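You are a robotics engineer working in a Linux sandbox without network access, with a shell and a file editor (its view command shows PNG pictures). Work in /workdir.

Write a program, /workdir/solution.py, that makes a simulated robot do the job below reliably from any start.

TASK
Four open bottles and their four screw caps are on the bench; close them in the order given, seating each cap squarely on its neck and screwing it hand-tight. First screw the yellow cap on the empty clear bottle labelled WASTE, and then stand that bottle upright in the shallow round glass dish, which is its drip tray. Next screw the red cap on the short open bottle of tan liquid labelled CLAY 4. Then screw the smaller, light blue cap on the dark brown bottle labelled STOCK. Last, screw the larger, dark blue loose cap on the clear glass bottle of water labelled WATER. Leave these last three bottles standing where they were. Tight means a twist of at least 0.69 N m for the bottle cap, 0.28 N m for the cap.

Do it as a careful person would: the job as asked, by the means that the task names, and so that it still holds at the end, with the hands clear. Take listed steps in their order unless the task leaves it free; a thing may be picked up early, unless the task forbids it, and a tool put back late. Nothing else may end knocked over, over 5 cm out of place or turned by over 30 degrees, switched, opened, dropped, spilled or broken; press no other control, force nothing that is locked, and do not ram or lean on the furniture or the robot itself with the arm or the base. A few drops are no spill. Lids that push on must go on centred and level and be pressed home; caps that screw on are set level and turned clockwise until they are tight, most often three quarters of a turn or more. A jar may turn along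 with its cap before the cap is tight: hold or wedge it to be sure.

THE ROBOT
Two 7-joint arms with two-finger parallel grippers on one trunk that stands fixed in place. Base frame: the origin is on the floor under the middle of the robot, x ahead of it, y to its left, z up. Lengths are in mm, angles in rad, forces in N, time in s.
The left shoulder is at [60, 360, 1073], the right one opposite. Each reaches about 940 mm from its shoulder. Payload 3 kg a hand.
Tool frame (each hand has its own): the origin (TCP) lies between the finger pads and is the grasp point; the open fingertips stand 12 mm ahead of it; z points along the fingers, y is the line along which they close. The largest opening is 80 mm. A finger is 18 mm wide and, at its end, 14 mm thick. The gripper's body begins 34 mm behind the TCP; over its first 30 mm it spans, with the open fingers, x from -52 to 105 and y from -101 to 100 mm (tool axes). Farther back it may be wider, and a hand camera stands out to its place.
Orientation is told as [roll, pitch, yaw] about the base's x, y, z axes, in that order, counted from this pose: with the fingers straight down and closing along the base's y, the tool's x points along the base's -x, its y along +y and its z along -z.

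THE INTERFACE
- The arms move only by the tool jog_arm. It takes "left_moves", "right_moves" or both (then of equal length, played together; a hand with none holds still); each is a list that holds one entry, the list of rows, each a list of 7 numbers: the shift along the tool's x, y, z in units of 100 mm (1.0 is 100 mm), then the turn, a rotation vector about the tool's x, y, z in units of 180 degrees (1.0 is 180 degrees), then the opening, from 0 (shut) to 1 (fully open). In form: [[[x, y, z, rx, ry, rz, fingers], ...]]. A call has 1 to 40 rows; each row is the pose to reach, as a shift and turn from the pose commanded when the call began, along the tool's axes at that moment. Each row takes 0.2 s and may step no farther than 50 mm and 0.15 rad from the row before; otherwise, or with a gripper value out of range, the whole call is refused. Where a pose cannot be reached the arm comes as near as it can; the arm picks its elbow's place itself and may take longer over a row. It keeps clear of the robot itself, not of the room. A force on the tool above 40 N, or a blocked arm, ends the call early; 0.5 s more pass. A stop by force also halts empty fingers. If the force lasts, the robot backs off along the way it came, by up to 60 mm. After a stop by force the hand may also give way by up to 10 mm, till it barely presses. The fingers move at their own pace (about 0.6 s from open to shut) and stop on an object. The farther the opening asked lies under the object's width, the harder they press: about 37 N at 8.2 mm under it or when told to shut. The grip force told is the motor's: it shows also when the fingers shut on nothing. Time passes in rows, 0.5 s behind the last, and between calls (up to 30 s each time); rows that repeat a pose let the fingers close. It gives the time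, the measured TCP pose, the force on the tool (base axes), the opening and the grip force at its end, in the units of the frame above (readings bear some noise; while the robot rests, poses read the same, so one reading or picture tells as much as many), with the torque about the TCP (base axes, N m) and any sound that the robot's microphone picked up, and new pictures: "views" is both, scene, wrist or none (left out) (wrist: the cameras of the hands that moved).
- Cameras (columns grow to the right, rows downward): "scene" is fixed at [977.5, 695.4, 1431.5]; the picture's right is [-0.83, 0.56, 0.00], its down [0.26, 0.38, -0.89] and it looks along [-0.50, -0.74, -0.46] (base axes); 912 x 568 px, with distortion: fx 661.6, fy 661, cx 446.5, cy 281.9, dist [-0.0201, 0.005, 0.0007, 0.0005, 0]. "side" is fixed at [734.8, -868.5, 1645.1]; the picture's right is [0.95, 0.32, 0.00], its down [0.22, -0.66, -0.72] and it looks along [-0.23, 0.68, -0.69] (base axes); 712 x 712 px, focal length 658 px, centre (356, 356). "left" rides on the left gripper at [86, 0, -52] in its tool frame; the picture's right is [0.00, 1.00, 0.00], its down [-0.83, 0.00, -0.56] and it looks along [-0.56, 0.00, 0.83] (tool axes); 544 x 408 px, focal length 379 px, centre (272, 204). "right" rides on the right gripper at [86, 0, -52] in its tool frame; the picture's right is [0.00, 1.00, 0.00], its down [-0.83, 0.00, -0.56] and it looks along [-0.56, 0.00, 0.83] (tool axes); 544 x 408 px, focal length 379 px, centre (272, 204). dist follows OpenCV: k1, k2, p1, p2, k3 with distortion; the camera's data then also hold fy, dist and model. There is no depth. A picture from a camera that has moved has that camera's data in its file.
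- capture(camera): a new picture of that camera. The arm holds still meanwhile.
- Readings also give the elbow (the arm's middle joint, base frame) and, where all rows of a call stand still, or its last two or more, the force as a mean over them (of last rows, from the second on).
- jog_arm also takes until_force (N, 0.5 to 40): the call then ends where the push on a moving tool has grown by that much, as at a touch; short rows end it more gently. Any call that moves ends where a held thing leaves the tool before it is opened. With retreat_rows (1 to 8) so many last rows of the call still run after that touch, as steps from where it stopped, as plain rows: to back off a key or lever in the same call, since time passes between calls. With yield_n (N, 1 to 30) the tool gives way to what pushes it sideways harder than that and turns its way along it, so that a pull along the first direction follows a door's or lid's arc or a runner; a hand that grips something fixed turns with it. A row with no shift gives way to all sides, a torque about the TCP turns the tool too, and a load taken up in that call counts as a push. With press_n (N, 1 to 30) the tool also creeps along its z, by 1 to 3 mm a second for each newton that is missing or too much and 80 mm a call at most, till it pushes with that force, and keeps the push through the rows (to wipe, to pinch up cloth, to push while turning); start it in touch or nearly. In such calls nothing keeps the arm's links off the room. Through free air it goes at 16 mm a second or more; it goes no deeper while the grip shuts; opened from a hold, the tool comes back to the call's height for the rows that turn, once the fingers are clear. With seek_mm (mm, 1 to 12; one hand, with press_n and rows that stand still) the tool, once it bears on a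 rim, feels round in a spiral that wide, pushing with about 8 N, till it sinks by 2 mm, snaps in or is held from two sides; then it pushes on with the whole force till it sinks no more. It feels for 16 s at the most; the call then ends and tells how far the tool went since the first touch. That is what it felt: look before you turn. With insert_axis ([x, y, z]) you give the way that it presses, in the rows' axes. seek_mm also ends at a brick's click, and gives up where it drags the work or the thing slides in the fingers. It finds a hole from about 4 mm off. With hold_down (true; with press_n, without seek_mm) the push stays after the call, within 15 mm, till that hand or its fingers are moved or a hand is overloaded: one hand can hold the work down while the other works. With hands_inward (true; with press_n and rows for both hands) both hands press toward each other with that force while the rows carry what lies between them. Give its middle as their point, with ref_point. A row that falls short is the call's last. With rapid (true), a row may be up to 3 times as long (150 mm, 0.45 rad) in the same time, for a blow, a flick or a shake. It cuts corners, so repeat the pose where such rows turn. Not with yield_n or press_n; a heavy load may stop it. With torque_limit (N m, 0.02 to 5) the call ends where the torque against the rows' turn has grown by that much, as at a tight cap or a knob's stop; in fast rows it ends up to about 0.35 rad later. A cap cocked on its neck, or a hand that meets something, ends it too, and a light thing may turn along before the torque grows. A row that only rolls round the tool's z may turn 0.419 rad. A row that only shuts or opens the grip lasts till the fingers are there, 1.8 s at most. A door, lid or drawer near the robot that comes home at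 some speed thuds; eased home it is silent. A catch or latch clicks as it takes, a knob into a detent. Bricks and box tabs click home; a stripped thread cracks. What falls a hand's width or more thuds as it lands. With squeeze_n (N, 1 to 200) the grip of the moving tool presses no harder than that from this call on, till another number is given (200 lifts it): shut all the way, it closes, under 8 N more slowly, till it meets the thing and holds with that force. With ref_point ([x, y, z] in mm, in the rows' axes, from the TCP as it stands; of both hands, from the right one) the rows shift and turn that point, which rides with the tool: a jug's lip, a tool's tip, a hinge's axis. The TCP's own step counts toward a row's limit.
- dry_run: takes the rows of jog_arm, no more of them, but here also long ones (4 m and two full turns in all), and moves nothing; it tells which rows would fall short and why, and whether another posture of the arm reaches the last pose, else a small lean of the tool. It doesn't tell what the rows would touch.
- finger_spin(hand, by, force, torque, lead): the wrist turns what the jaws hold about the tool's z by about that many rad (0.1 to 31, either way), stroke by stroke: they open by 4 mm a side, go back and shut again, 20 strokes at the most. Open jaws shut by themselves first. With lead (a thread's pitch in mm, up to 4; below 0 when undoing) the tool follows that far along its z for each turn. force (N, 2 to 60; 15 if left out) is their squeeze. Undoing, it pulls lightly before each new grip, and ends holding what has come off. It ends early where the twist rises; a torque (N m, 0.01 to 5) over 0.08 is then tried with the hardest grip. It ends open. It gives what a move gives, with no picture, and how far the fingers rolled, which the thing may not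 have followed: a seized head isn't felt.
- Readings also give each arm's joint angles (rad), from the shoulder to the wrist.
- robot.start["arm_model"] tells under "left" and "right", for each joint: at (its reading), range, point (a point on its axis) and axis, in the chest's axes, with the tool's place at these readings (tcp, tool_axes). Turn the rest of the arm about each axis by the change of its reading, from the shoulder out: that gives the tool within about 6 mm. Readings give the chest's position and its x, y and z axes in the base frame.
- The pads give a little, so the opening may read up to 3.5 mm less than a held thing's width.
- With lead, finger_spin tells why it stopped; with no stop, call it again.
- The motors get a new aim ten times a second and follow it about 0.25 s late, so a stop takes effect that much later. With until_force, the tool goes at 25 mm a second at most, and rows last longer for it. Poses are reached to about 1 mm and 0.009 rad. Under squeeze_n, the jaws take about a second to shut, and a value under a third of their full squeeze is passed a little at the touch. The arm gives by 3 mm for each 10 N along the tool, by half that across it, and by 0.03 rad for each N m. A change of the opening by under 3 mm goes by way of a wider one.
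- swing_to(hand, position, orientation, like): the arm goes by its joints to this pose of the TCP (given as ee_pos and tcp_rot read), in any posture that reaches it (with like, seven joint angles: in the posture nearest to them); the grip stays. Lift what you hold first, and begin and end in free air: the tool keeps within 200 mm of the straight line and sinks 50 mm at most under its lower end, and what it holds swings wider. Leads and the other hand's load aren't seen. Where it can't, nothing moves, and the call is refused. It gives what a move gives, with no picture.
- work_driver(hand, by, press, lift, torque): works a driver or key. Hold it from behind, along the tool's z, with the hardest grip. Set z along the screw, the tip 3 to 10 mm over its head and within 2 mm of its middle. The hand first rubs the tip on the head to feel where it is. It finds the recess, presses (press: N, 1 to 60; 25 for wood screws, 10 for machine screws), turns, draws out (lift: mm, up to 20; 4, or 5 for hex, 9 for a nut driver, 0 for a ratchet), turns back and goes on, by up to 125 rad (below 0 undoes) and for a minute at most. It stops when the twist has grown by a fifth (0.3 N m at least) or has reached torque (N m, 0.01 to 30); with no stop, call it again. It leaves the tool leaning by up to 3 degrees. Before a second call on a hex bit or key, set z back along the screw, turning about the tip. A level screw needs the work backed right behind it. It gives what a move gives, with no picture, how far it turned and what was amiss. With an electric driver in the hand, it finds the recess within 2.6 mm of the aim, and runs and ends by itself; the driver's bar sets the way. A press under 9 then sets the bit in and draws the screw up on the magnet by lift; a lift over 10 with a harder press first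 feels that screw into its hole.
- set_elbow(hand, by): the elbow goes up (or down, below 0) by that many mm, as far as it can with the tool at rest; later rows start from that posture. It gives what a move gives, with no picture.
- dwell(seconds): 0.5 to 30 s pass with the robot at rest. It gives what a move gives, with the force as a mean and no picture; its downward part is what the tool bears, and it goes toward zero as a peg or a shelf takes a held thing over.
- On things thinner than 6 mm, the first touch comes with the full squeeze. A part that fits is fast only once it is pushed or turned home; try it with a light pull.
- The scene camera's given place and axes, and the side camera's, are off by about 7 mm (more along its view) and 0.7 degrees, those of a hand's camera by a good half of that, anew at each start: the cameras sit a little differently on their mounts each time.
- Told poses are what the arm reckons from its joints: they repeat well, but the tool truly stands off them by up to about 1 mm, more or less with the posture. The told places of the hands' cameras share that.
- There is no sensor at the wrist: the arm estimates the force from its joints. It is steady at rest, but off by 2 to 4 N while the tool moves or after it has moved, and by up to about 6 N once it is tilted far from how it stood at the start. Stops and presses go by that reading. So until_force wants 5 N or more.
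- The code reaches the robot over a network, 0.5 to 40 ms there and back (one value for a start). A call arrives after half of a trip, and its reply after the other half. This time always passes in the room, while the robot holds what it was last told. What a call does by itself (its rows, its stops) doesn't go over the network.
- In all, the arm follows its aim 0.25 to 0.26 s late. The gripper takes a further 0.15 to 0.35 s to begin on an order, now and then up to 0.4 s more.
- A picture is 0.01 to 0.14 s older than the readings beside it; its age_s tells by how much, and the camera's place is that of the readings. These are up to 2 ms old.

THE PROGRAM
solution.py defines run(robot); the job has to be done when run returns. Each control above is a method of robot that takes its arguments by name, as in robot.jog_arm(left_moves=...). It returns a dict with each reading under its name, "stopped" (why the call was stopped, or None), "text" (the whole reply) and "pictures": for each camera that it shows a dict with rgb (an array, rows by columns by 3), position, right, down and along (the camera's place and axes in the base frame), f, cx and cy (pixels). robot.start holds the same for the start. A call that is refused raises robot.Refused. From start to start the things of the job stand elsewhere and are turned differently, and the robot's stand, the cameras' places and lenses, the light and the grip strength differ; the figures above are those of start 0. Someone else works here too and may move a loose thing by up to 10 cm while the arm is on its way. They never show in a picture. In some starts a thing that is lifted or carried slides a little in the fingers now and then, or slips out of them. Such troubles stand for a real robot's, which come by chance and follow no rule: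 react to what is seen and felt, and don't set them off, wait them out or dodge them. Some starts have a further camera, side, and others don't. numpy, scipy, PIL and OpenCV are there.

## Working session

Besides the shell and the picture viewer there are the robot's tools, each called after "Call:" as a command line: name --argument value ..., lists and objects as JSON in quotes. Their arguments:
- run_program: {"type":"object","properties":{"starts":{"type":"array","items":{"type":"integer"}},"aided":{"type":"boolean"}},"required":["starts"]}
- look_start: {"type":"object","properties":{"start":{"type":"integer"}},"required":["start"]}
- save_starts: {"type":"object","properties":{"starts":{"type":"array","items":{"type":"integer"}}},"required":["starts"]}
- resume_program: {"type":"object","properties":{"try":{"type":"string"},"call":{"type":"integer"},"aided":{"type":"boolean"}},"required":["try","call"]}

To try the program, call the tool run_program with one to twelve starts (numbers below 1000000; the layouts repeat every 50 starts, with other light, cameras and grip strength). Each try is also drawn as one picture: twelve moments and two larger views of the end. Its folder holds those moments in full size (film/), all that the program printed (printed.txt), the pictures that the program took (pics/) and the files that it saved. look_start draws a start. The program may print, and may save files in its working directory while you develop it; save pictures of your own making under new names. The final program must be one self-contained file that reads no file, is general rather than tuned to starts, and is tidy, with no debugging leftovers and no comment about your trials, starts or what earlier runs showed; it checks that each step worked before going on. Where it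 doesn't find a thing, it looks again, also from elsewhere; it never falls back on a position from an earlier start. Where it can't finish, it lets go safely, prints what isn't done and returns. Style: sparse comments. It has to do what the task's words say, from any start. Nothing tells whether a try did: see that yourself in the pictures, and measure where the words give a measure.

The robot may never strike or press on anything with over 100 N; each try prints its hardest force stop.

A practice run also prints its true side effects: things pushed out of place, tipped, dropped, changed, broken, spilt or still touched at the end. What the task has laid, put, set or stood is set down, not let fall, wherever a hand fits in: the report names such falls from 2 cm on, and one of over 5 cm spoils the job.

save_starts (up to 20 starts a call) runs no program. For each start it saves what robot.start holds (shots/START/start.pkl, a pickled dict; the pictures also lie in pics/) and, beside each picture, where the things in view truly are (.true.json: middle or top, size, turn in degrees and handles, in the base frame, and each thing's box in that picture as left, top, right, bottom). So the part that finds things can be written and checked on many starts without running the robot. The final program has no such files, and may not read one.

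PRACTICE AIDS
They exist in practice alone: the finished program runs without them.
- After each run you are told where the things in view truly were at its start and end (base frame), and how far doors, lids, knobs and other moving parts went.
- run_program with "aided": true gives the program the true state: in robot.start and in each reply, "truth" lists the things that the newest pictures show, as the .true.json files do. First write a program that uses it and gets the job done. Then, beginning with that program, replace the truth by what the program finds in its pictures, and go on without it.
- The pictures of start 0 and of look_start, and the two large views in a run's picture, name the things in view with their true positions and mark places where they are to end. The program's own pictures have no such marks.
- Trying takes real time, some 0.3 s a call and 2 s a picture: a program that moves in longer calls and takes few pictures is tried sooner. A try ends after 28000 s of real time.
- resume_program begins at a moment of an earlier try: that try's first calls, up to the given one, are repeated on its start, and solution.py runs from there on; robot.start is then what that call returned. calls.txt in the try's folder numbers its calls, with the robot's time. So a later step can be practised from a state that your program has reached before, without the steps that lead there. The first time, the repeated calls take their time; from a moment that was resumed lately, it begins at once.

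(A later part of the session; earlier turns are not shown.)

```bash
cd /workdir && cat src/p6_job.py; cat dev/dbg.py
```

```text
# Cap, bottle, and the twist that counts as tight in N m.
PAIRS = [('yellow cap', 'WASTE bottle', 0.69), ('red cap', 'CLAY 4 bottle', 0.69),
         ('light blue cap', 'STOCK bottle', 0.28), ('dark blue cap', 'WATER bottle', 0.69)]
TWIST_MARGIN = 0.4
DISH_FLOOR = 4.0


def grip_width(thing):
    return 2 * (thing.cap or thing).kind.radius - 2


def likeliest_offset(misses):
    """Where the neck most likely is, given the offsets at which the cap has met its rim."""
    offsets = np.mgrid[-4:4.1:0.25, -4:4.1:0.25].reshape(2, -1).T
    odds = 1 / (1 + dot(offsets, offsets) / 3) ** 3
    for miss in misses:
        odds *= 1 - np.exp(-dot(offsets - miss, offsets - miss) ** 2)
    return offsets[odds.argmax()]


def surely_above(twists, least):
    """The more of the last readings agree, the less margin their mean needs."""
    return any(np.mean(twists[-n:]) > least + TWIST_MARGIN / math.sqrt(n) for n in range(1, len(twists) + 1))


class Job:
    def __init__(self, robot):
        readings = dict(robot.start)
        self.robot = robot
        self.arms = [Arm(robot, name, readings) for name in ('left', 'right')]
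        self.scene = Scene(self.arms)
        self.planner = Planner(self.arms, self.scene.bench)
        self.homes = {}
        self.holding = None

    def plan(self, *left_out):
        return self.planner.without(self.scene.things, *left_out)

    def hover(self, arm, thing, yaw, tilt):
        """Brings the hand over a thing and measures its place from there."""
        self.scene.make_way(arm)
        height = max(thing.top + 55, 185)
        if arm.load:
            arm.go(self.plan(arm.load).ferry(arm, thing.xy, yaw, height), step=30)
        else:
            arm.travel(thing.xy, height, yaw, tilt)
        view = arm.look()
        if not self.scene.confirm(thing, view):
            raise Trouble(f'the {thing.name} is no longer where it was')
        return view

    def grasp(self, arm, thing, yaw, tilt):
        self.hover(arm, thing, yaw, tilt)
        arm.opening = 72.0
        arm.climb(thing.top - BITE, thing.xy, until_force=9)
        arm.shut(grip_width(thing))
        closing = arm.tool[:2, 1]
        thing.xy = thing.xy + closing * (closing @ (arm.tcp[:2] - thing.xy))
        arm.attach(thing)

    def set_down(self, arm, level=0.0):
        """Lowers the load till it stands at this level, and lets go."""
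        thing = arm.load
        arm.land(level)
        self.let_go(arm)
        thing.foot = level

    def let_go(self, arm):
        arm.open(72.0)
        if arm.tcp[2] < BENCH + 180:
            arm.climb(185, step=25)

    def lay_aside(self, arm, suits=lambda cap: True, near=None):
        """Puts the cap in the hand on a roomy spot from which it can be taken anew."""
        cap, tilt = arm.load, np.clip(arm.level_tilt(), *TUMBLE)
        for xy in self.plan(cap).spots(cap, cap.xy if near is None else near, 3):
            laid = Thing(cap.name, xy)
            yaw = self.plan(cap).grip_yaw(arm, laid, tilt)
            if yaw is not None and suits(laid):
                self.scene.make_way(arm)
                arm.travel(xy, 185, yaw, tilt)
                arm.climb(cap.kind.height + 30, xy, until_force=9)
                return self.set_down(arm)
        raise Trouble(f'there is no room to lay the {cap.name} down')

    def set_upright(self, cap, centre, axis):
        """Rights a fallen cap by quarter turns about the fingers' closing line."""
        def grip_point():
            return centre + axis * (cap.kind.height / 2 - 2) * (1 if axis[2] > -0.3 else -1)

        grip = self.plan(cap).fallen_grip(grip_point(), axis)
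        spot = grip and self.planner.tumbling_spot(grip[0], cap)
        if not spot:
            raise Trouble(f'no hand can right the {cap.name}')
        arm, yaw, tilt = grip
        self.scene.make_way(arm)
        arm.open()
        arm.travel(grip_point(), 185, yaw, tilt)
        arm.climb(grip_point()[2] - BENCH, grip_point(), until_force=9)
        for quarter in range(3):
            arm.shut(grip_width(cap))
            arm.attach(cap)
            centre, axis = (centre - arm.tcp) @ arm.tool * [1, 0, 1], unit(axis @ arm.tool * [1, 0, 1])
            if not quarter:
                arm.go(self.plan(cap).ferry(arm, *spot, 55), step=25)
            arm.climb(55, spot[0])
            lean = wrap(math.atan2(-axis[0], -axis[2]) + TUMBLE.mean())
            rest = round(lean / (math.pi / 2))
            arm.lean(TUMBLE.mean() + rest * math.pi / 2 - lean)
            arm.touch_down(38)
            centre, axis = arm.tcp + arm.tool @ centre, arm.tool @ axis
            arm.open(grip_width(cap) + 10)
            arm.follow(arm.shifted(3 * UP))
            if not rest:
                break
            arm.lean(TUMBLE[int(rest > 0)])
            arm.follow(arm.shifted(grip_point() - arm.tcp), step=8)
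        arm.open()
        arm.climb(60)
        arm.lean(0.0)
        self.let_go(arm)
        cap.xy, cap.foot = centre[:2], 0.0

    def hand_on(self, cap, bottle):
        """Moves a cap to where the arm that reaches its bottle can take it."""
        for tilt in TILTS:
            for arm in self.arms:
                yaw = self.plan(cap).grip_yaw(arm, cap, tilt)
                if yaw is not None:
                    self.grasp(arm, cap, yaw, tilt)
                    return self.lay_aside(arm, lambda laid: self.planner.capping(laid, bottle, self.scene.things),
                                          bottle.xy)
        raise Trouble(f'no hand fits round the {cap.name}')

    def put_on(self, cap, bottle):
        """Sets a cap on its bottle and starts it on the thread."""
        if bottle.cap:
            return
        self.scene.review(bottle.xy, cap.xy)
        for arm in self.arms:
            if arm.load:
                self.lay_aside(arm)
        plan = self.planner.capping(cap, bottle, self.scene.things)
        if not plan:
            self.hand_on(cap, bottle)
            raise Trouble(f'no arm reaches both the {cap.name} and the {bottle.name}')
        yaw, stroke = plan
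        self.grasp(stroke.arm, cap, yaw, stroke.tilt)
        self.seat(stroke, cap, bottle)
        self.start_thread(stroke, cap, bottle)

    def seat(self, stroke, cap, bottle):
        """Lowers the cap over the neck; where it meets the rim, tries a little to the side."""
        arm, rim, thread = stroke.arm, bottle.top, bottle.kind.thread
        for tries in (9, 14, 20):
            self.scene.gauge(arm, self.hover(arm, bottle, stroke.first, stroke.tilt))
            arm.go(arm.shifted(np.r_[bottle.xy - cap.xy, rim + 14 - cap.foot]), until_force=9)
            arm.follow(arm.shifted(np.r_[bottle.xy - cap.xy, -9.0]), step=3.0, until_force=6)
            misses = []
            while len(misses) < tries:
                arm.follow(arm.shifted(np.r_[bottle.xy + likeliest_offset(misses) - cap.xy, 0.0]))
                if not arm.touch_down(cap.foot - thread + 10):
                    raise Trouble(f'the {bottle.name} is no longer under its cap')
                if cap.foot < rim - 7:
                    if cap.foot > thread + 2:
                        arm.touch_down(cap.foot - thread + 4, 9)
                    return
                misses.append(cap.xy - bottle.xy)
                arm.follow(arm.shifted(4.0 * UP))
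        raise Trouble(f'the {cap.name} does not go over the neck')

    def start_thread(self, stroke, cap, bottle):
        """Gives the cap its first turn, pressing the bottle to the bench."""
        arm, due = stroke.arm, FIRST_TURN
        bottle.xy, bottle.cap, bottle.cap_level = cap.xy, cap, bottle.kind.thread - PITCH * due / (2 * math.pi)
        self.scene.things.remove(cap)
        arm.load = None
        while True:
            angle = min(due, stroke.first - stroke.last)
            arm.follow(arm.shifted(-14 * SPRING * UP), step=1.5)
            if arm.screw(bottle.xy, angle):
                break
            arm.follow(arm.shifted((arm.tcp - arm.aim[0]) * UP))
            due -= angle
            if due < 0.35:
                break
            arm.open(72.0)
            arm.screw(bottle.xy, -angle, pitch=0.0)
            arm.shut(grip_width(cap))
        self.let_go(arm)

    def carry(self, bottle, route, dish=None):
        """Takes a closed bottle by its cap along a route, low over the bench."""
        arm = route.arm
        self.grasp(arm, bottle, arm.bearing(bottle.xy) + route.offset, route.tilt)
        height = arm.tcp[2] - BENCH - bottle.foot + route.lift
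        way = [arm.within_reach(arm.bearing(xy), arm.range_to(xy), height, route.offset, route.tilt)
               for xy in route.path]
        arm.climb(height, step=8)
        arm.go(way, step=15)
        goal, level = route.path[-1], 0.0
        if dish:
            if not self.scene.confirm(dish, arm.look(), 0.15):
                arm.go(way[::-1], step=15)
                arm.climb(height - route.lift + 10, route.path[0], until_force=9)
                raise Trouble('the dish is no longer where it was')
            goal, level = dish.xy, DISH_FLOOR
        if route.lift > 30:
            arm.climb(height - route.lift + 28, goal, until_force=9)
        arm.follow(arm.shifted(np.r_[goal - bottle.xy, 0.0]), step=5)
        self.set_down(arm, level)

    def tighten(self, bottle, least):
        """One hand holds the bottle while the other turns its cap home."""
        self.scene.review(bottle.xy, span=400)
        self.homes.setdefault(bottle, bottle.xy)
        hold, stroke = self.plan(bottle).tightening(bottle, bottle.xy) or self.move_into_the_clear(bottle)
        self.planner.tried.append((bottle.xy, hold.azimuth))
        self.take_hold(bottle, hold)
        self.turn_home(bottle, hold.arm, stroke, least)
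        self.scene.park(stroke.arm)
        self.release_hold()
        self.planner.tried.clear()

    def move_into_the_clear(self, bottle):
        planner = self.plan(bottle)
        for xy in planner.spots(bottle, bottle.xy)[:400]:
            plan = planner.tightening(bottle, xy)
            route = plan and planner.route(bottle, xy, self.arms)
            if route:
                self.carry(bottle, route)
                return plan
        raise Trouble(f'the hands find no room round the {bottle.name}')

    def take_hold(self, bottle, hold):
        arm, way = hold.arm, hold_way(bottle.xy, hold)
        self.scene.make_way(arm)
        self.scene.park(arm)
        arm.open()
        self.holding = arm, way
        arm.swing(way[0], hold.posture[0])
        arm.go(way[1:2])
        if not self.scene.confirm(bottle.at(bottle.xy), arm.look(), 0.15):
            raise Trouble(f'the {bottle.name} is no longer where it was')
        arm.go(way[2:5], until_force=10)
        arm.go(way[5:], step=8, until_force=10)
        arm.shut(2 * bottle.kind.body[1][0])
        closing = arm.tool[:2, 1]
        bottle.xy = bottle.xy + closing * (closing @ (arm.tcp[:2] - bottle.xy))

    def release_hold(self):
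        arm, way = self.holding
        arm.open()
        reached = int(np.argmin([np.linalg.norm(p - arm.tcp) for p, _ in way[:5]]))
        if reached == 4:
            arm.go(way[4:5], step=10)
        arm.go(way[reached::-1], step=25)
        xy, height, yaw, tilt = self.scene.rest_pose(arm)
        pose = above(xy, height), from_above(yaw, tilt)
        arm.swing(pose, arm.natural(*pose))
        self.holding = None

    def turn_home(self, bottle, holder, stroke, least):
        """Long strokes till the twist rises, then small steps till both hands feel that it is tight."""
        def felt():
            return (arm.twist(axis) - holder.twist(axis)) / 2

        arm, axis = stroke.arm, bottle.xy
        arm.travel(axis, bottle.top + 55, stroke.first, stroke.tilt)
        arm.opening = 72.0
        arm.climb(bottle.top - BITE, axis, until_force=9)
        first, span = arm.station()[3], stroke.first - stroke.last
        idle, twists, total, wary = [], [], 0.0, 0
        while total < 3 * math.pi:
            idle.append(felt())
            arm.shut(grip_width(bottle))
            arm.follow([arm.aim], rest=3)
            idle.append(felt())
            turned = 0.0
            while turned < span - 0.03 and not surely_above(twists, least):
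                if wary:
                    if arm.screw(axis, 0.045, rest=2):
                        raise Trouble(f'the hand met something while turning the {bottle.cap.name}')
                    wary -= 1
                elif arm.screw(axis, span - turned, 0.06, torque_limit=0.35):
                    wary = 3
                turned = first - arm.station()[3]
                twists.append(felt() - np.mean(idle))
                wary = 3 if twists[-1] > 0.2 else wary
            total += turned
            arm.open(72.0)
            if surely_above(twists, least):
                bottle.cap_level = bottle.kind.thread - PITCH
                return self.let_go(arm)
            arm.screw(axis, -turned, pitch=0.0)
        raise Trouble(f'the {bottle.cap.name} does not get tight')

    def put_back(self, bottle):
        home = self.homes[bottle]
        self.scene.review(bottle.xy, home, span=250 if distance(home, bottle.xy) > 12 else 20)
        if distance(home, bottle.xy) > 12:
            route = self.plan(bottle).route(bottle, home, self.arms)
            if not route:
                raise Trouble(f'the way back is blocked for the {bottle.name}')
            self.carry(bottle, route)
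            if not self.scene.confirm(bottle, route.arm.look()) or distance(home, bottle.xy) > 12:
                raise Trouble(f'the {bottle.name} does not stand where it was')

    def stand_in_dish(self, bottle, dish):
        self.scene.review(dish.xy, bottle.xy, (dish.xy + bottle.xy) / 2, span=250)
        if distance(bottle.xy, dish.xy) <= 8:
            return
        route = self.plan(bottle, dish).route(bottle, dish.xy, self.arms, 28.0)
        if not route:
            raise Trouble(f'no arm can carry the {bottle.name} to the dish')
        self.carry(bottle, route, dish)
        view = route.arm.look()
        seen = self.scene.confirm(bottle, view) and self.scene.confirm(dish, view, 0.15)
        if not seen or distance(bottle.xy, dish.xy) > 8:
            raise Trouble(f'the {bottle.name} does not stand in the dish')

    def recover(self):
        """Frees the hands; a cap that is being carried stays in its hand."""
        for arm in self.arms:
            if self.holding and self.holding[0] is arm:
                continue
            if arm.load and arm.load.kind.neck:
                self.set_down(arm)
            elif not arm.load:
                self.let_go(arm)
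            self.scene.park(arm)
        if self.holding:
            self.release_hold()

    def attempt(self, step, *arguments, tries=6):
        """Runs a step till it works; gives what went wrong last, or None."""
        fault = None
        for _ in range(tries):
            try:
                if fault:
                    self.recover()
                step(*arguments)
                return None
            except (Trouble, self.robot.Refused) as error:
                fault = error
        return fault

    def clear_hands(self):
        self.recover()
        for arm in self.arms:
            if arm.load:
                self.lay_aside(arm)
                self.scene.park(arm)

    def steps(self):
        named = self.scene.named
        yield 'find the things', self.scene.survey
        for cap, bottle, least in PAIRS:
            yield f'put the {cap} on the {bottle}', self.put_on, named[cap], named[bottle]
            yield f'tighten the {cap}', self.tighten, named[bottle], least
            if bottle == 'WASTE bottle':
                yield f'stand the {bottle} in the dish', self.stand_in_dish, named[bottle], named['dish']
            else:
                yield f'leave the {bottle} where it was', self.put_back, named[bottle]
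        yield 'check that the WASTE bottle is still in the dish', self.stand_in_dish, named['WASTE bottle'], named['dish']


def run(robot):
    job = Job(robot)
    steps = list(job.steps())
    while steps:
        fault = job.attempt(*steps[0][1:])
        if fault:
            print(f'Stopped: {fault}.')
            break
        steps.pop(0)
    job.attempt(job.clear_hands, tries=2)
    print('Not done: ' + '; '.join(step[0] for step in steps) if steps else 'All four bottles are closed.')


# ---- development tracing
import time as _time, pickle as _pickle, traceback as _tb
np.set_printoptions(precision=2, suppress=True, linewidth=220)
_log = open('log.txt', 'w'); _S = {'n': 0, 'views': [], 'truth': {}}
def L(*a):
    print(f"{_S['n']:3d} t={_S.get('t', 0):6.1f}", *a, file=_log, flush=True)
def _f(x):
    if isinstance(x, Thing): return f'{x.name}@{x.xy}^{x.foot:.1f}'
    if isinstance(x, Arm): return x.name
    if isinstance(x, Stroke): return f'Stroke({x.arm.name} tilt {math.degrees(x.tilt):.0f} {math.degrees(x.first):.0f}..{math.degrees(x.last):.0f})'
    if isinstance(x, Hold): return f'Hold({x.arm.name} az {math.degrees(x.azimuth):.0f} h {x.height} so {x.standoff} q {x.posture[-1]})'
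    if isinstance(x, Route): return f'Route({x.arm.name} tilt {math.degrees(x.tilt):.0f} off {math.degrees(x.offset):.0f} lift {x.lift} {x.path[0]}->{x.path[-1]} n{len(x.path)})'
    if isinstance(x, View): return f'view{x.n}'
    if isinstance(x, float): return f'{x:.2f}'
    if isinstance(x, (tuple, list)): return '(' + ', '.join(map(_f, x[:8])) + ')'
    if callable(x): return 'fn'
    return str(x)
def _trace(cls, name, enter=True):
    fn = cls[name] if isinstance(cls, dict) else getattr(cls, name)
    def w(*a, **k):
        b = a if isinstance(cls, dict) else a[1:]
        s = ' '.join(map(_f, b[:1] if name in ('belief', 'find', 'capping') else b))
        if enter: L('>>', name, s)
        try: r = fn(*a, **k)
        except Exception as e:
            if not getattr(e, 'logged', 0):
                e.logged = 1; L('!! TROUBLE', name, repr(e)); print('!!', _S['n'], name, e)
            raise
        if not enter and r is not None: L('  =', name, s, '->', _f(r), _f(b[0]) if name in ('confirm', 'trace') else '')
        return r
    if isinstance(cls, dict): cls[name] = w
    else: setattr(cls, name, w)
for n in [n for n in vars(Job) if not n.startswith('_') and n not in ('plan', 'steps', 'attempt')]: _trace(Job, n)
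for n in ('survey', 'study', 'review', 'overlook', 'gauge'): _trace(Scene, n)
for n in ('confirm', 'trace'): _trace(Scene, n, False)
for n in ('capping', 'tightening', 'route'): _trace(Planner, n, False)
for n in ('find',): _trace(globals(), n, False)
_look = Arm.look
def _look2(self):
    v = _look(self); v.n = _S['n']
    job = _S['job']
    _S['views'].append(dict(n=v.n, arm=self.name, pic={k: x for k, x in self.readings['pictures'][self.name].items() if k != 'rgb'}, tcp=self.tcp, tool=self.tool, width=self.width, mount=self.mount.copy(), load=self.load and self.load.name,
        things=[(t.name, t.xy, t.foot, t.cap and t.cap.name, t.cap_level) for t in job.scene.things], truth=self.readings.get('truth')))
    cv2.imwrite(f'view{v.n:03d}.png', np.asarray(self.readings['pictures'][self.name]['rgb'])[..., ::-1])
    return v
Arm.look = _look2
_init = Job.__init__
def _init2(self, robot): _init(self, robot); _S['job'] = self
Job.__init__ = _init2
class _Spy:
    def __init__(s, robot): s.r = robot; s.start = robot.start; s.Refused = robot.Refused
    def __getattr__(s, name):
        def call(**k):
            t0 = _time.time(); r = getattr(s.r, name)(**k); _S['n'] += 1; _S['t'] = r.get('time_s', 0)
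            h = k.get('hand') or ('left' if 'left_moves' in k else 'right'); o = 'left' if h == 'right' else 'right'
            rows = k.get(h + '_moves', [[]])[0]
            g = lambda key, h=h: np.array(r[f'{h}_{key}'])
            opts = {a: b for a, b in k.items() if 'moves' not in a and a not in ('position', 'orientation', 'like', 'hand')}
            extra = f" | other F={g('ft_force', o)} M={g('moment', o)} q={g('joint angles')}" if _S['job'].holding else ''
            snd = [l for l in r['text'].split('\n') if not l.startswith(('left_', 'right_', 'chest', 'time_s')) and 'joints allow' not in l and 'png' not in l and l.strip()]
            L(f"     {name[:3]} {h[0]} {len(rows)} {opts or ''} p={g('ee_pos')} r={np.degrees(g('tcp_rot')).round(1)} F={g('ft_force')} M={g('moment')} w={g('gripper_width')} g={g('grip_force')}{extra} {[x[:110] for x in snd] or ''} ({_time.time() - t0:.1f}s)")
            for t in r.get('truth') or []:
                if t['name'] in ('cap', 'petri dish', 'waste bottle', 'water bottle', 'lab bottle', 'sample bottle', 'bottle cap') and 'views' in k:
                    key = (t['name'], tuple(t['centre']), t.get('yaw'), t.get('tilt'))
                    if key not in _S['truth']: _S['truth'][key] = 1; L('        TRUE', *key, t.get('foot_top_z'))
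            return r
        return call
_run = run
def run(robot):
    t0 = _time.time()
    try: _run(_Spy(robot))
    except Exception: L(_tb.format_exc()); print(_tb.format_exc()[-600:])
    job = _S['job']; L('mounts', [a.mount for a in job.arms]); print('real %.0f s, cpu %.0f s, calls %d, views %d' % (_time.time() - t0, _time.process_time(), _S['n'], len(_S['views'])))
    _pickle.dump(dict(views=_S['views'], top=job.scene.bench.top, height=job.scene.bench.height), open('views.pkl', 'wb'))
```

```bash
cd /workdir && cat dev/lv.py; cat lg.sh; cat dev/turn.py; ls runs | tail -30; python3 dev/turn.py 011 2>&1 | head -70
```

```text
import pickle,time,sys,glob
sys.path.insert(0,'.'); import mont
exec(''.join(open(f).read() for f in sorted(glob.glob('src/p[0-9]_*.py'))))
np.set_printoptions(precision=2,suppress=True,linewidth=200)
def load(run,only=None):
    D=pickle.load(open(f'runs/{run}/views.pkl','rb'));V={}
    for d in D['views']:
        if only and d['n'] not in only: continue
        bgr=cv2.imread(f"runs/{run}/view{d['n']:03d}.png")
        v=View(dict(d['pic'],rgb=bgr[...,::-1]),d['mount'],d['tcp'],d['tool'],d['width']);v.d=d;v.bgr=bgr;v.T={}
        for n,xy,foot,cap,lev in d['things']:
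            t=Thing(n,xy);t.foot=foot;t.cap=cap and Thing(cap);t.cap_level=lev;v.T[n]=t
        V[d['n']]=v
    return V,D
def overlay(v,things=None,k=2):
    im=cv2.resize(v.bgr,None,fx=k,fy=k,interpolation=cv2.INTER_CUBIC);al=list(v.T.values())
    cv2.drawContours(im,[c*k for c in cv2.findContours(v.blocked,0,1)[0]],-1,(255,0,255))
    for t in things or al:
        p,_,_=v.outline(t,v.hidden(al,t))
        for u in v.project(p): cv2.circle(im,tuple(int(x) for x in np.rint((u+.5)*k-.5)),1,(0,255,0),-1)
    cv2.putText(im,str(v.d['n']),(5,20),0,.7,(0,0,255),2)
    return im
def drawmap(D,things):
    h,top=D['height'],D['top']
    im=cv2.applyColorMap(np.clip(h*1.18,0,255).astype(np.uint8),cv2.COLORMAP_JET);im[h==0]=200;im[~top]=60
    im=cv2.resize(im,None,fx=4,fy=4,interpolation=cv2.INTER_NEAREST)
    for t in things:
        c=(t.xy-[-100,-1150])/10*4+2;cv2.circle(im,(int(c[1]),int(c[0])),int(t.kind.radius*.4),(0,0,0),1)
    return im[80:,100:-60]
if __name__=='__main__':
    ims=[]
    for a in sys.argv[2:]:
        run,ns=a.split(':');V,D=load(run,[int(n) for n in ns.split(',') if n!='m'])
        ims+=[overlay(v) for v in V.values()]
        if 'm' in ns: ims.append(drawmap(D,list(V.values())[-1].T.values()))
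    c=int(sys.argv[1]);mont.mont(ims,'v/m.png',c,min(1088,1500//c))
#!/bin/bash
# lg.sh run from to  : compact log
awk -v a=$2 -v b=$3 '$1>=a && $1<=b' runs/$1/log.txt | grep -v "${4:-belief\|= find\|0.50 -> \|= trace.*False}" | sed -E 's/ t= *[0-9.]+ +/ /; s/\[ +/[/g; s/ +\]/]/g; s/  +/ /g; s/ \([0-9.]+s\)//; s/stopped in row ([0-9]+) \([a-z]+ hand\): the force on the tool changed[^]]*/TOUCH \1/; s/\{.until_force.: ([0-9.]+)\}/uf\1/; s/\{.views.: .wrist.\}/view/; s/jog //' | cut -c1-${W:-200}
import pickle,sys,glob,numpy as np
# true turn of each cap against its bottle, and the bottle's shift and turn
B={'yellow cap':'waste bottle','red cap':'sample bottle','light blue cap':'lab bottle','dark blue cap':'water bottle'}
for r in sorted(glob.glob(f'runs/{sys.argv[1]}_*')):
    L=pickle.load(open(r+'/views.pkl','rb'))['views'];o=r[9:]
    for c,b in B.items():
        ks=[i for i,d in enumerate(L) if d['load']==c]
        if not ks: continue
        d=L[ks[-1]];near=lambda d,name,p,R:[t for t in d['truth'] if t['name'] in name and np.linalg.norm(np.array(t['centre'])[:2]-p[:2])<R]
        try: c0=near(d,('cap','bottle cap'),d['tcp'],20)[0];b0=near(d,(b,),d['tcp'],40)[0]
        except IndexError: continue
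        for d in L[::-1]:
            bb=near(d,(b,),np.array(b0['centre']),900 if 'waste' in b else 120);cc=bb and near(d,('cap','bottle cap'),np.array(bb[0]['centre']),10)
            if cc: o+=f" | {c[0]} {(c0['yaw']-b0['yaw']-cc[0]['yaw']+bb[0]['yaw']-200)%360+200:.0f} z{cc[0]['foot_top_z'][0]-bb[0]['foot_top_z'][0]:.0f} t{cc[0]['tilt']}";break
    print(o)
print(cc)
009_start0
009_start10
009_start2
009_start3
009_start4
009_start5
009_start6
009_start7
009_start8
009_start9
010_start0
010_start10
010_start11
010_start12
010_start13
010_start2
010_start6
010_start8
011_start10
011_start14
011_start15
011_start16
011_start17
011_start18
011_start19
011_start20
011_start21
011_start22
011_start23
011_start6
start10 | y 360 z117 t0 | r 359 z86 t0 | l 432 z116 t0 | d 350 z117 t0
start14 | y 360 z117 t0 | r 360 z86 t0
start15 | y 360 z117 t0 | r 359 z86 t0 | l 432 z116 t0 | d 351 z117 t0
start16 | y 360 z117 t0 | r 360 z86 t0 | l 431 z116 t0 | d 352 z117 t0
start17 | y 361 z117 t0 | r 360 z86 t0 | l 428 z116 t0 | d 352 z117 t0
start18 | y 360 z117 t1
start19 | y 359 z117 t0 | r 361 z86 t0 | l 432 z116 t0 | d 351 z117 t0
start20 | y 360 z117 t0 | r 361 z86 t0 | l 432 z116 t0 | d 351 z117 t0
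start21 | y 361 z117 t0 | r 359 z86 t0 | l 433 z116 t0 | d 352 z117 t0
start22 | y 361 z117 t0 | r 360 z86 t0 | l 432 z116 t0 | d 351 z117 t0
start23 | y 359 z117 t0 | r 360 z86 t0 | l 432 z116 t0 | d 352 z117 t0
start6 | y 359 z117 t0 | r 360 z86 t0 | l 429 z116 t0 | d 352 z117 t0
[{'name': 'bottle cap', 'centre': [817.0, -146.0, 1030.0], 'size': [57.0, 54.0, 26.0], 'yaw': -45.0, 'tilt': 0, 'foot_top_z': [1017.0, 1043.0]}]
```

```bash
cd /workdir && W=200 ./lg.sh 011_start18 105 125 | cut -c1-220 | head -60
```

```text
105 l 11 p=[581.2 191.7 1289.] r=[0.1 7.1 -17.9] F=[-0.1 0.5 -0.3] M=[-0.03 0.17 -0.04] w=71.7 g=0.0
106 l 2 view p=[581.4 192. 1289.2] r=[0. 7. -17.8] F=[-0.2 -0.1 0.] M=[0.04 0.02 -0.01] w=71.7 g=0.0
106 TRUE waste bottle (680.0, 173.0, 970.0) -154.0 0 [900.0, 1040.0]
106 TRUE bottle cap (680.0, 173.0, 1030.0) -56.0 0 [1017.0, 1043.0]
106 = route WASTE bottle@[680.19 172.65]^0.0 [760.99 -116.11] (left, right) 28.00 -> Route(right tilt -28 off -0 lift 160.0 [680.19 172.65]->[760.99 -116.11] n30) 
106 >> carry WASTE bottle@[680.19 172.65]^0.0 Route(right tilt -28 off -0 lift 160.0 [680.19 172.65]->[760.99 -116.11] n30) dish@[760.99 -116.11]^0.0
106 >> grasp right WASTE bottle@[680.19 172.65]^0.0 0.71 -0.49
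106 >> hover right WASTE bottle@[680.19 172.65]^0.0 0.71 -0.49
107 l 11 p=[413. 605.6 1289.6] r=[0. 0.2 34.6] F=[-1. -0.4 0.2] M=[0.04 -0.03 0.03] w=71.7 g=0.2
108 r 20 p=[680.7 172.6 1097.8] r=[0.1 -28.1 40.5] F=[0.4 0.8 -2.2] M=[-0.22 -0.01 0.21] w=80.1 g=0.0
109 r 2 view p=[680.4 172.6 1097.9] r=[0.2 -28.1 40.5] F=[0.1 0.5 -2.1] M=[-0.29 0.01 0.2] w=80.1 g=0.1
109 = confirm WASTE bottle@[680.19 172.65]^0.0 view109 -> True WASTE bottle@[680.33 173.75]^0.0
110 r 2 uf9 p=[680.3 174. 1035.9] r=[0.2 -28.1 40.5] F=[0.4 0.5 0.] M=[-0.27 0.05 0.28] w=72.0 g=0.1
111 r 1 {'squeeze_n': 200.0} p=[680.5 173.9 1036.] r=[0.2 -28.1 40.5] F=[1.4 0.3 -0.3] M=[-0.22 0.12 0.32] w=55.7 g=32.5
112 r 20 p=[680.7 173.9 1195.6] r=[0.2 -28. 40.5] F=[-0.4 0.3 -2.1] M=[-0.24 0.03 0.1] w=55.7 g=31.7
113 r 21 p=[760.8 -115.8 1195.8] r=[0.1 -27.8 19.3] F=[-0.7 0.7 -4.1] M=[-0.22 -0.01 0.13] w=55.7 g=31.5
114 r 2 view p=[761.7 -116.2 1196.3] r=[0.1 -27.8 19.3] F=[-0.6 -1.3 -2.5] M=[-0.05 0.08 0.31] w=55.7 g=32.3
114 TRUE waste bottle (761.0, -116.0, 1130.0) -176.0 0 [1060.0, 1201.0]
114 TRUE bottle cap (761.0, -116.0, 1190.0) -77.0 0 [1177.0, 1203.0]
114 = confirm dish@[760.99 -116.11]^0.0 view114 0.15 -> False dish@[760.99 -116.11]^0.0
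115 r 21 p=[681. 172.3 1196.3] r=[-0.1 -28. 40.8] F=[-1.2 -0.7 -2.] M=[-0.23 -0.01 0.04] w=55.7 g=32.3
116 r 4 uf9 p=[679.9 172.7 1046.1] r=[-0.1 -28.1 40.8] F=[0.3 -0.4 -1.6] M=[-0.15 0.16 0.3] w=55.7 g=31.6
116 !! TROUBLE carry Trouble('the dish is no longer where it was')
116 >> recover 
116 >> let_go left
116 >> set_down right
117 r 9 uf6.0 p=[680.7 172.4 1036.] r=[0. -28.2 40.7] F=[-0.6 -1.4 0.8] M=[-0.13 -0.02 0.21] w=55.7 g=32.0 ['TOUCH 9]
117 >> let_go right
118 r 1 p=[680.7 172.4 1035.9] r=[0. -28.2 40.7] F=[-0.9 -1.1 0.6] M=[-0.14 -0.09 0.18] w=71.7 g=0.2
119 r 2 p=[679.9 172.8 1085.] r=[0. -28.1 40.7] F=[0.4 -1.8 0.] M=[-0.03 0.13 0.28] w=71.7 g=0.1
120 r 21 p=[439.7 -561.7 1291.9] r=[-0.1 0.1 -28.] F=[0.1 -0.5 -1.3] M=[-0.17 0.19 0.09] w=71.7 g=0.1
121 r 1 p=[437.8 -563.2 1290.] r=[-0.1 0.1 -28.5] F=[0.8 0.7 0.9] M=[-0.16 0.28 0.09] w=71.7 g=0.0
121 >> stand_in_dish WASTE bottle@[680.94 171.98]^0.0 dish@[760.99 -116.11]^0.0
121 >> review [760.99 -116.11] [680.94 171.98] [720.97 27.93]
121 >> overlook [709.89 151.19] 0
122 l 11 p=[580. 192. 1290.5] r=[-0.1 6.9 -18.3] F=[-0.1 0.9 1.1] M=[-0.08 0.1 0.15] w=71.7 g=0.0
123 l 2 view p=[580.1 192. 1290.4] r=[-0.3 6.8 -18.2] F=[-0.8 0.6 1.4] M=[0.02 0.01 0.1] w=71.7 g=0.0
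123 TRUE waste bottle (680.0, 172.0, 970.0) -154.0 0 [900.0, 1040.0]
123 TRUE bottle cap (680.0, 172.0, 1030.0) -56.0 0 [1017.0, 1043.0]
123 = route WASTE bottle@[680.69 171.33]^0.0 [760.95 -116.09] (left, right) 28.00 -> Route(right tilt -28 off -0 lift 160.0 [680.69 171.33]->[760.95 -116.09] n30) 
123 >> carry WASTE bottle@[680.69 171.33]^0.0 Route(right tilt -28 off -0 lift 160.0 [680.69 171.33]->[760.95 -116.09] n30) dish@[760.95 -116.09]^0.0
123 >> grasp right WASTE bottle@[680.69 171.33]^0.0 0.71 -0.49
123 >> hover right WASTE bottle@[680.69 171.33]^0.0 0.71 -0.49
124 l 11 p=[412.9 605.7 1289.8] r=[-0.2 0.1 34.7] F=[0.1 -0.1 -0.5] M=[0. 0.08 0.15] w=71.7 g=0.1
125 r 20 p=[682.3 170.8 1097.5] r=[-0.2 -27.8 40.2] F=[-1.3 1.7 0.1] M=[-0.31 -0.07 0.01] w=71.7 g=0.0
```

```bash
cd /workdir && OMP_NUM_THREADS=1 python3 dev/lv.py 2 011_start18:106,114,123,m
```

```text
(no output)
```

View /workdir/v/m.png

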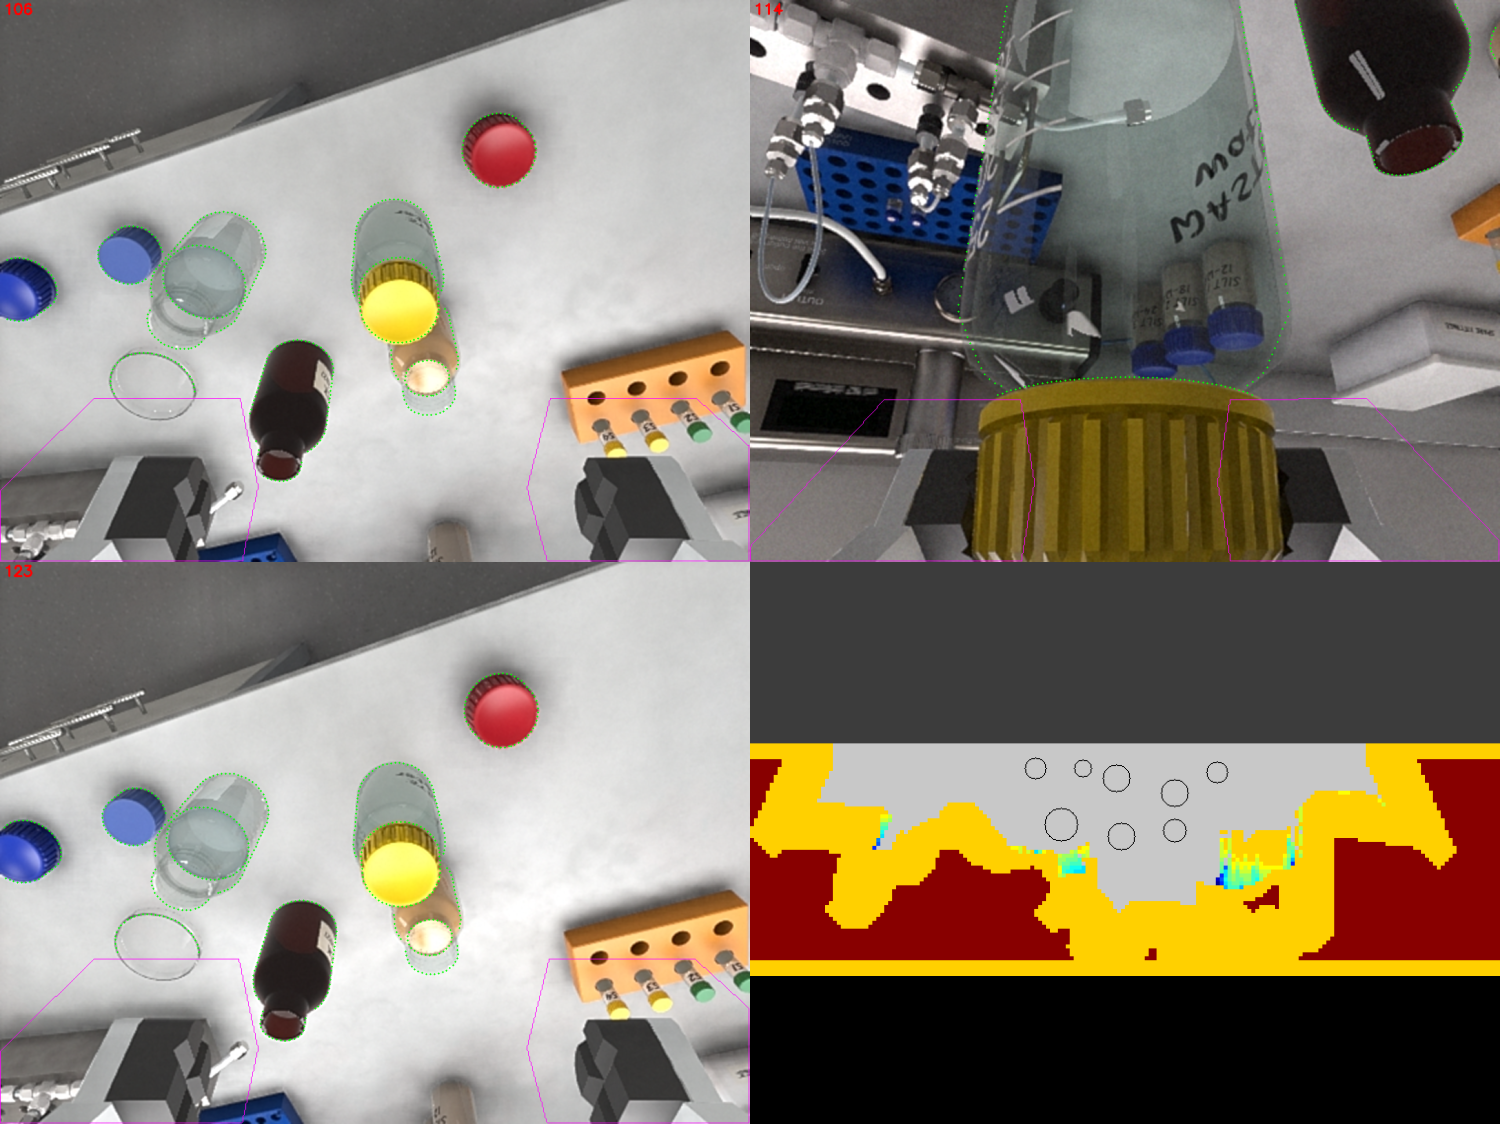

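```bash
cd /workdir && ls runs/011_start14/view* | tail -12; ls runs/008_start0/view* | tail -12; ls runs/009_start9/view* | tail -14; cat dev/e5.py; W=190 ./lg.sh 011_start14 262 284
```

```text
runs/011_start14/view292.png
runs/011_start14/view296.png
runs/011_start14/view301.png
runs/011_start14/view304.png
runs/011_start14/view308.png
runs/011_start14/view312.png
runs/011_start14/view316.png
runs/011_start14/view321.png
runs/011_start14/view325.png
runs/011_start14/view329.png
runs/011_start14/view334.png
runs/011_start14/views.pkl
runs/008_start0/view112.png
runs/008_start0/view116.png
runs/008_start0/view118.png
runs/008_start0/view123.png
runs/008_start0/view129.png
runs/008_start0/view133.png
runs/008_start0/view134.png
runs/008_start0/view139.png
runs/008_start0/view150.png
runs/008_start0/view155.png
runs/008_start0/view180.png
runs/008_start0/views.pkl
runs/009_start9/view062.png
runs/009_start9/view068.png
runs/009_start9/view071.png
runs/009_start9/view074.png
runs/009_start9/view076.png
runs/009_start9/view078.png
runs/009_start9/view083.png
runs/009_start9/view085.png
runs/009_start9/view088.png
runs/009_start9/view090.png
runs/009_start9/view092.png
runs/009_start9/view128.png
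runs/009_start9/view131.png
runs/009_start9/views.pkl


def _steps(self):
    yield 'find', self.scene.survey
    named = self.scene.named
    def cycle(cap, bottle):
        self.scene.review(cap.xy, span=10)
        if any(a.load for a in self.arms): return
        yaw, stroke = self.planner.capping(cap, bottle, self.scene.things); arm = stroke.arm
        home = cap.xy
        self.grasp(arm, cap, yaw, stroke.tilt); arm.look()
        way = self.plan(cap).ferry(arm, bottle.xy, arm.bearing(bottle.xy) + 0.6, 195)
        arm.go(way, step=25); arm.look()
        arm.go(way[::-1], step=25); arm.look()
        self.set_down(arm)
    def safe(fn, *a):
        try: fn(*a)
        except Trouble as e:
            self.recover()
            for k in range(3): self.scene.overlook(a[0].xy, k)
            if 'slipped' in str(e): self.scene.things.remove(a[0])
    for c, b, *_ in PAIRS: yield 'cycle', safe, cycle, named[c], named[b]
    def flip(cap):
        if cap not in self.scene.things: return
        self.set_upright(cap, above(cap.xy, cap.kind.height / 2), -UP)
        arm = min(self.arms, key=lambda a: distance(a.tcp, cap.xy)); arm.look()
        self.scene.overlook(cap.xy, 0)
    yield 'flip', safe, flip, named[PAIRS[int(abs(self.robot.start['left_ee_pos'][0]) * 10) % 4][0]]
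Job.steps = _steps
262 l 8 p=[484.5 430.3 1289.1] r=[-0.3 -0.2 9.4] F=[0.2 -1.6 -0.1] M=[0.41 -0.18 -0.01] w=72.4 g=0.1
263 r 20 p=[621.3 -283.2 1158.6] r=[0.3 0. 108.6] F=[-0.5 1.8 0.1] M=[-0.35 -0.42 -0.16] w=79.6 g=0.1
264 r 5 p=[618.2 -160. 1083.2] r=[0.4 0.1 139.8] F=[1.6 1.5 0.] M=[-0.26 -0.06 -0.25] w=79.6 g=0.0
265 r 1 p=[619.4 -160.9 1085.] r=[-0.4 -0.1 139.8] F=[0.5 1.5 0.1] M=[-0.31 -0.13 -0.21] w=79.6 g=0.0
266 r 2 view p=[619.3 -161. 1085.1] r=[-0.4 -0.1 139.8] F=[0.1 1.4 0.4] M=[-0.35 -0.2 -0.16] w=79.6 g=0.2
266 = confirm light blue cap@[619.47 -160.54]^0.0 view266 -> True light blue cap@[620.16 -160.56]^0.0
267 r 4 uf9 p=[620.2 -160.1 919.] r=[-0.3 -0.1 139.8] F=[-0.6 1.8 0.6] M=[-0.42 -0.32 -0.22] w=71.6 g=0.0
268 r 1 {'squeeze_n': 200.0} p=[620.1 -160.2 918.8] r=[-0.3 -0.1 139.5] F=[-0.3 2.2 0.9] M=[-0.45 -0.3 -0.11] w=45.7 g=42.1
268 >> seat Stroke(right tilt 0 88..-72) light blue cap@[620.31 -160.38]^0.0 STOCK bottle@[598.38 -71.6]^0.0
268 >> hover right STOCK bottle@[598.38 -71.6]^0.0 1.54 0.00
269 r 12 p=[606.8 -136.2 1064.8] r=[-0.6 0.1 125.3] F=[0.5 1. 0.4] M=[-0.26 -0.18 -0.19] w=0.0 g=32.7 ['stopped in row 8 (right hand): the held thing left the tool; the commanded pose is now
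269 !! TROUBLE hover Trouble('the light blue cap slipped out of the fingers')
269 >> recover 
269 >> let_go left
269 >> let_go right
270 r 1 p=[606.9 -135.8 1063.5] r=[-0.4 0.1 125.3] F=[0.3 1.2 0.5] M=[-0.3 -0.26 -0.22] w=72.4 g=0.1
271 r 1 p=[607. -135.9 1083.8] r=[0.2 -0.1 125.3] F=[0.2 1.3 0.3] M=[-0.24 -0.05 -0.29] w=72.4 g=0.0
272 r 21 p=[368.2 -682.2 1277.5] r=[-0.3 0.1 -36.9] F=[-0.3 1.6 0.2] M=[-0.17 -0.25 -0.06] w=72.4 g=0.1
273 r 2 p=[318.6 -705. 1291.9] r=[-0.2 -0.1 -53.4] F=[0. 1.1 0.3] M=[-0.3 -0.27 -0.18] w=72.4 g=0.1
274 r 1 p=[316.1 -705.8 1290.3] r=[-0.2 -0.1 -53.3] F=[-0.3 1.5 1.1] M=[-0.24 -0.33 -0.15] w=72.4 g=0.0
274 >> put_on light blue cap@[607.1 -136.42]^0.0 STOCK bottle@[598.38 -71.6]^0.0
274 >> review [598.38 -71.6] [607.1 -136.42]
274 >> overlook [674.08 -217.01] 0
275 r 13 p=[542.4 -248. 1289.6] r=[-0.2 6.9 13.4] F=[1.1 1.5 1.3] M=[-0.4 -0.1 -0.07] w=72.4 g=0.0
276 r 2 view p=[542.3 -247.6 1289.8] r=[0. 6.8 13.3] F=[-0.7 1.4 1.] M=[-0.28 -0.4 -0.07] w=72.4 g=0.1
276 TRUE cap (669.0, -69.0, 913.0) 43.0 180 [900.0, 926.0]
276 = trace light blue cap@[607.1 -136.42]^0.0 view276 150 -> True light blue cap@[666.56 -69.91]^0.0
276 >> overlook [754.31 105.88] 0
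277 r 12 p=[321.4 -701.5 1289.7] r=[0.1 0.1 -52.5] F=[0.1 1.4 0.1] M=[-0.17 -0.15 -0.17] w=72.4 g=0.0
278 l 8 p=[627.7 151.9 1289.5] r=[0.2 6.8 -20.] F=[0.5 -0.8 1.2] M=[0.2 0.22 0.04] w=72.4 g=0.0
279 l 2 view p=[627.4 151.8 1289.8] r=[0.1 6.8 -19.9] F=[0. -3. 0.6] M=[0.37 0.12 -0.1] w=72.4 g=0.1
279 = capping light blue cap@[666.56 -69.91]^0.0 -> (3.06, Stroke(right tilt -28 88..-72)) 
279 >> grasp right light blue cap@[666.56 -69.91]^0.0 3.06 -0.49
279 >> hover right light blue cap@[666.56 -69.91]^0.0 3.06 -0.49
280 l 8 p=[484. 437.1 1289.8] r=[-0.2 -0.3 10.5] F=[0.8 -2. -0.4] M=[0.18 0.12 -0.02] w=72.4 g=0.1
281 r 20 p=[661.7 -322.1 1177.6] r=[0.2 -20.2 111.7] F=[-0.4 0.7 0.9] M=[-0.19 -0.38 -0.15] w=72.4 g=0.0
282 r 9 p=[660.1 -72. 1083.7] r=[0.1 -28.3 175.5] F=[-0.1 1.6 1.8] M=[-0.29 -0.29 0.] w=72.4 g=0.1
283 r 1 p=[662.6 -71.4 1085.3] r=[-0.1 -27.8 175.6] F=[0.5 1.5 1.5] M=[-0.23 -0.29 0.02] w=72.4 g=0.1
284 r 2 view p=[662.5 -71.5 1085.4] r=[-0.1 -27.8 175.6] F=[-0.2 1.1 2.] M=[-0.14 -0.42 0.03] w=72.4 g=0.1
284 = confirm light blue cap@[666.56 -69.91]^0.0 view284 -> False light blue cap@[666.56 -69.91]^0.0
284 !! TROUBLE hover Trouble('the light blue cap is no longer where it was')
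284 >> recover 
284 >> let_go left
284 >> let_go right
```

```bash
cd /workdir && OMP_NUM_THREADS=1 python3 dev/lv.py 3 011_start14:276,284,296 009_start9:128,131 008_start0:112
```

```text
(no output)
```

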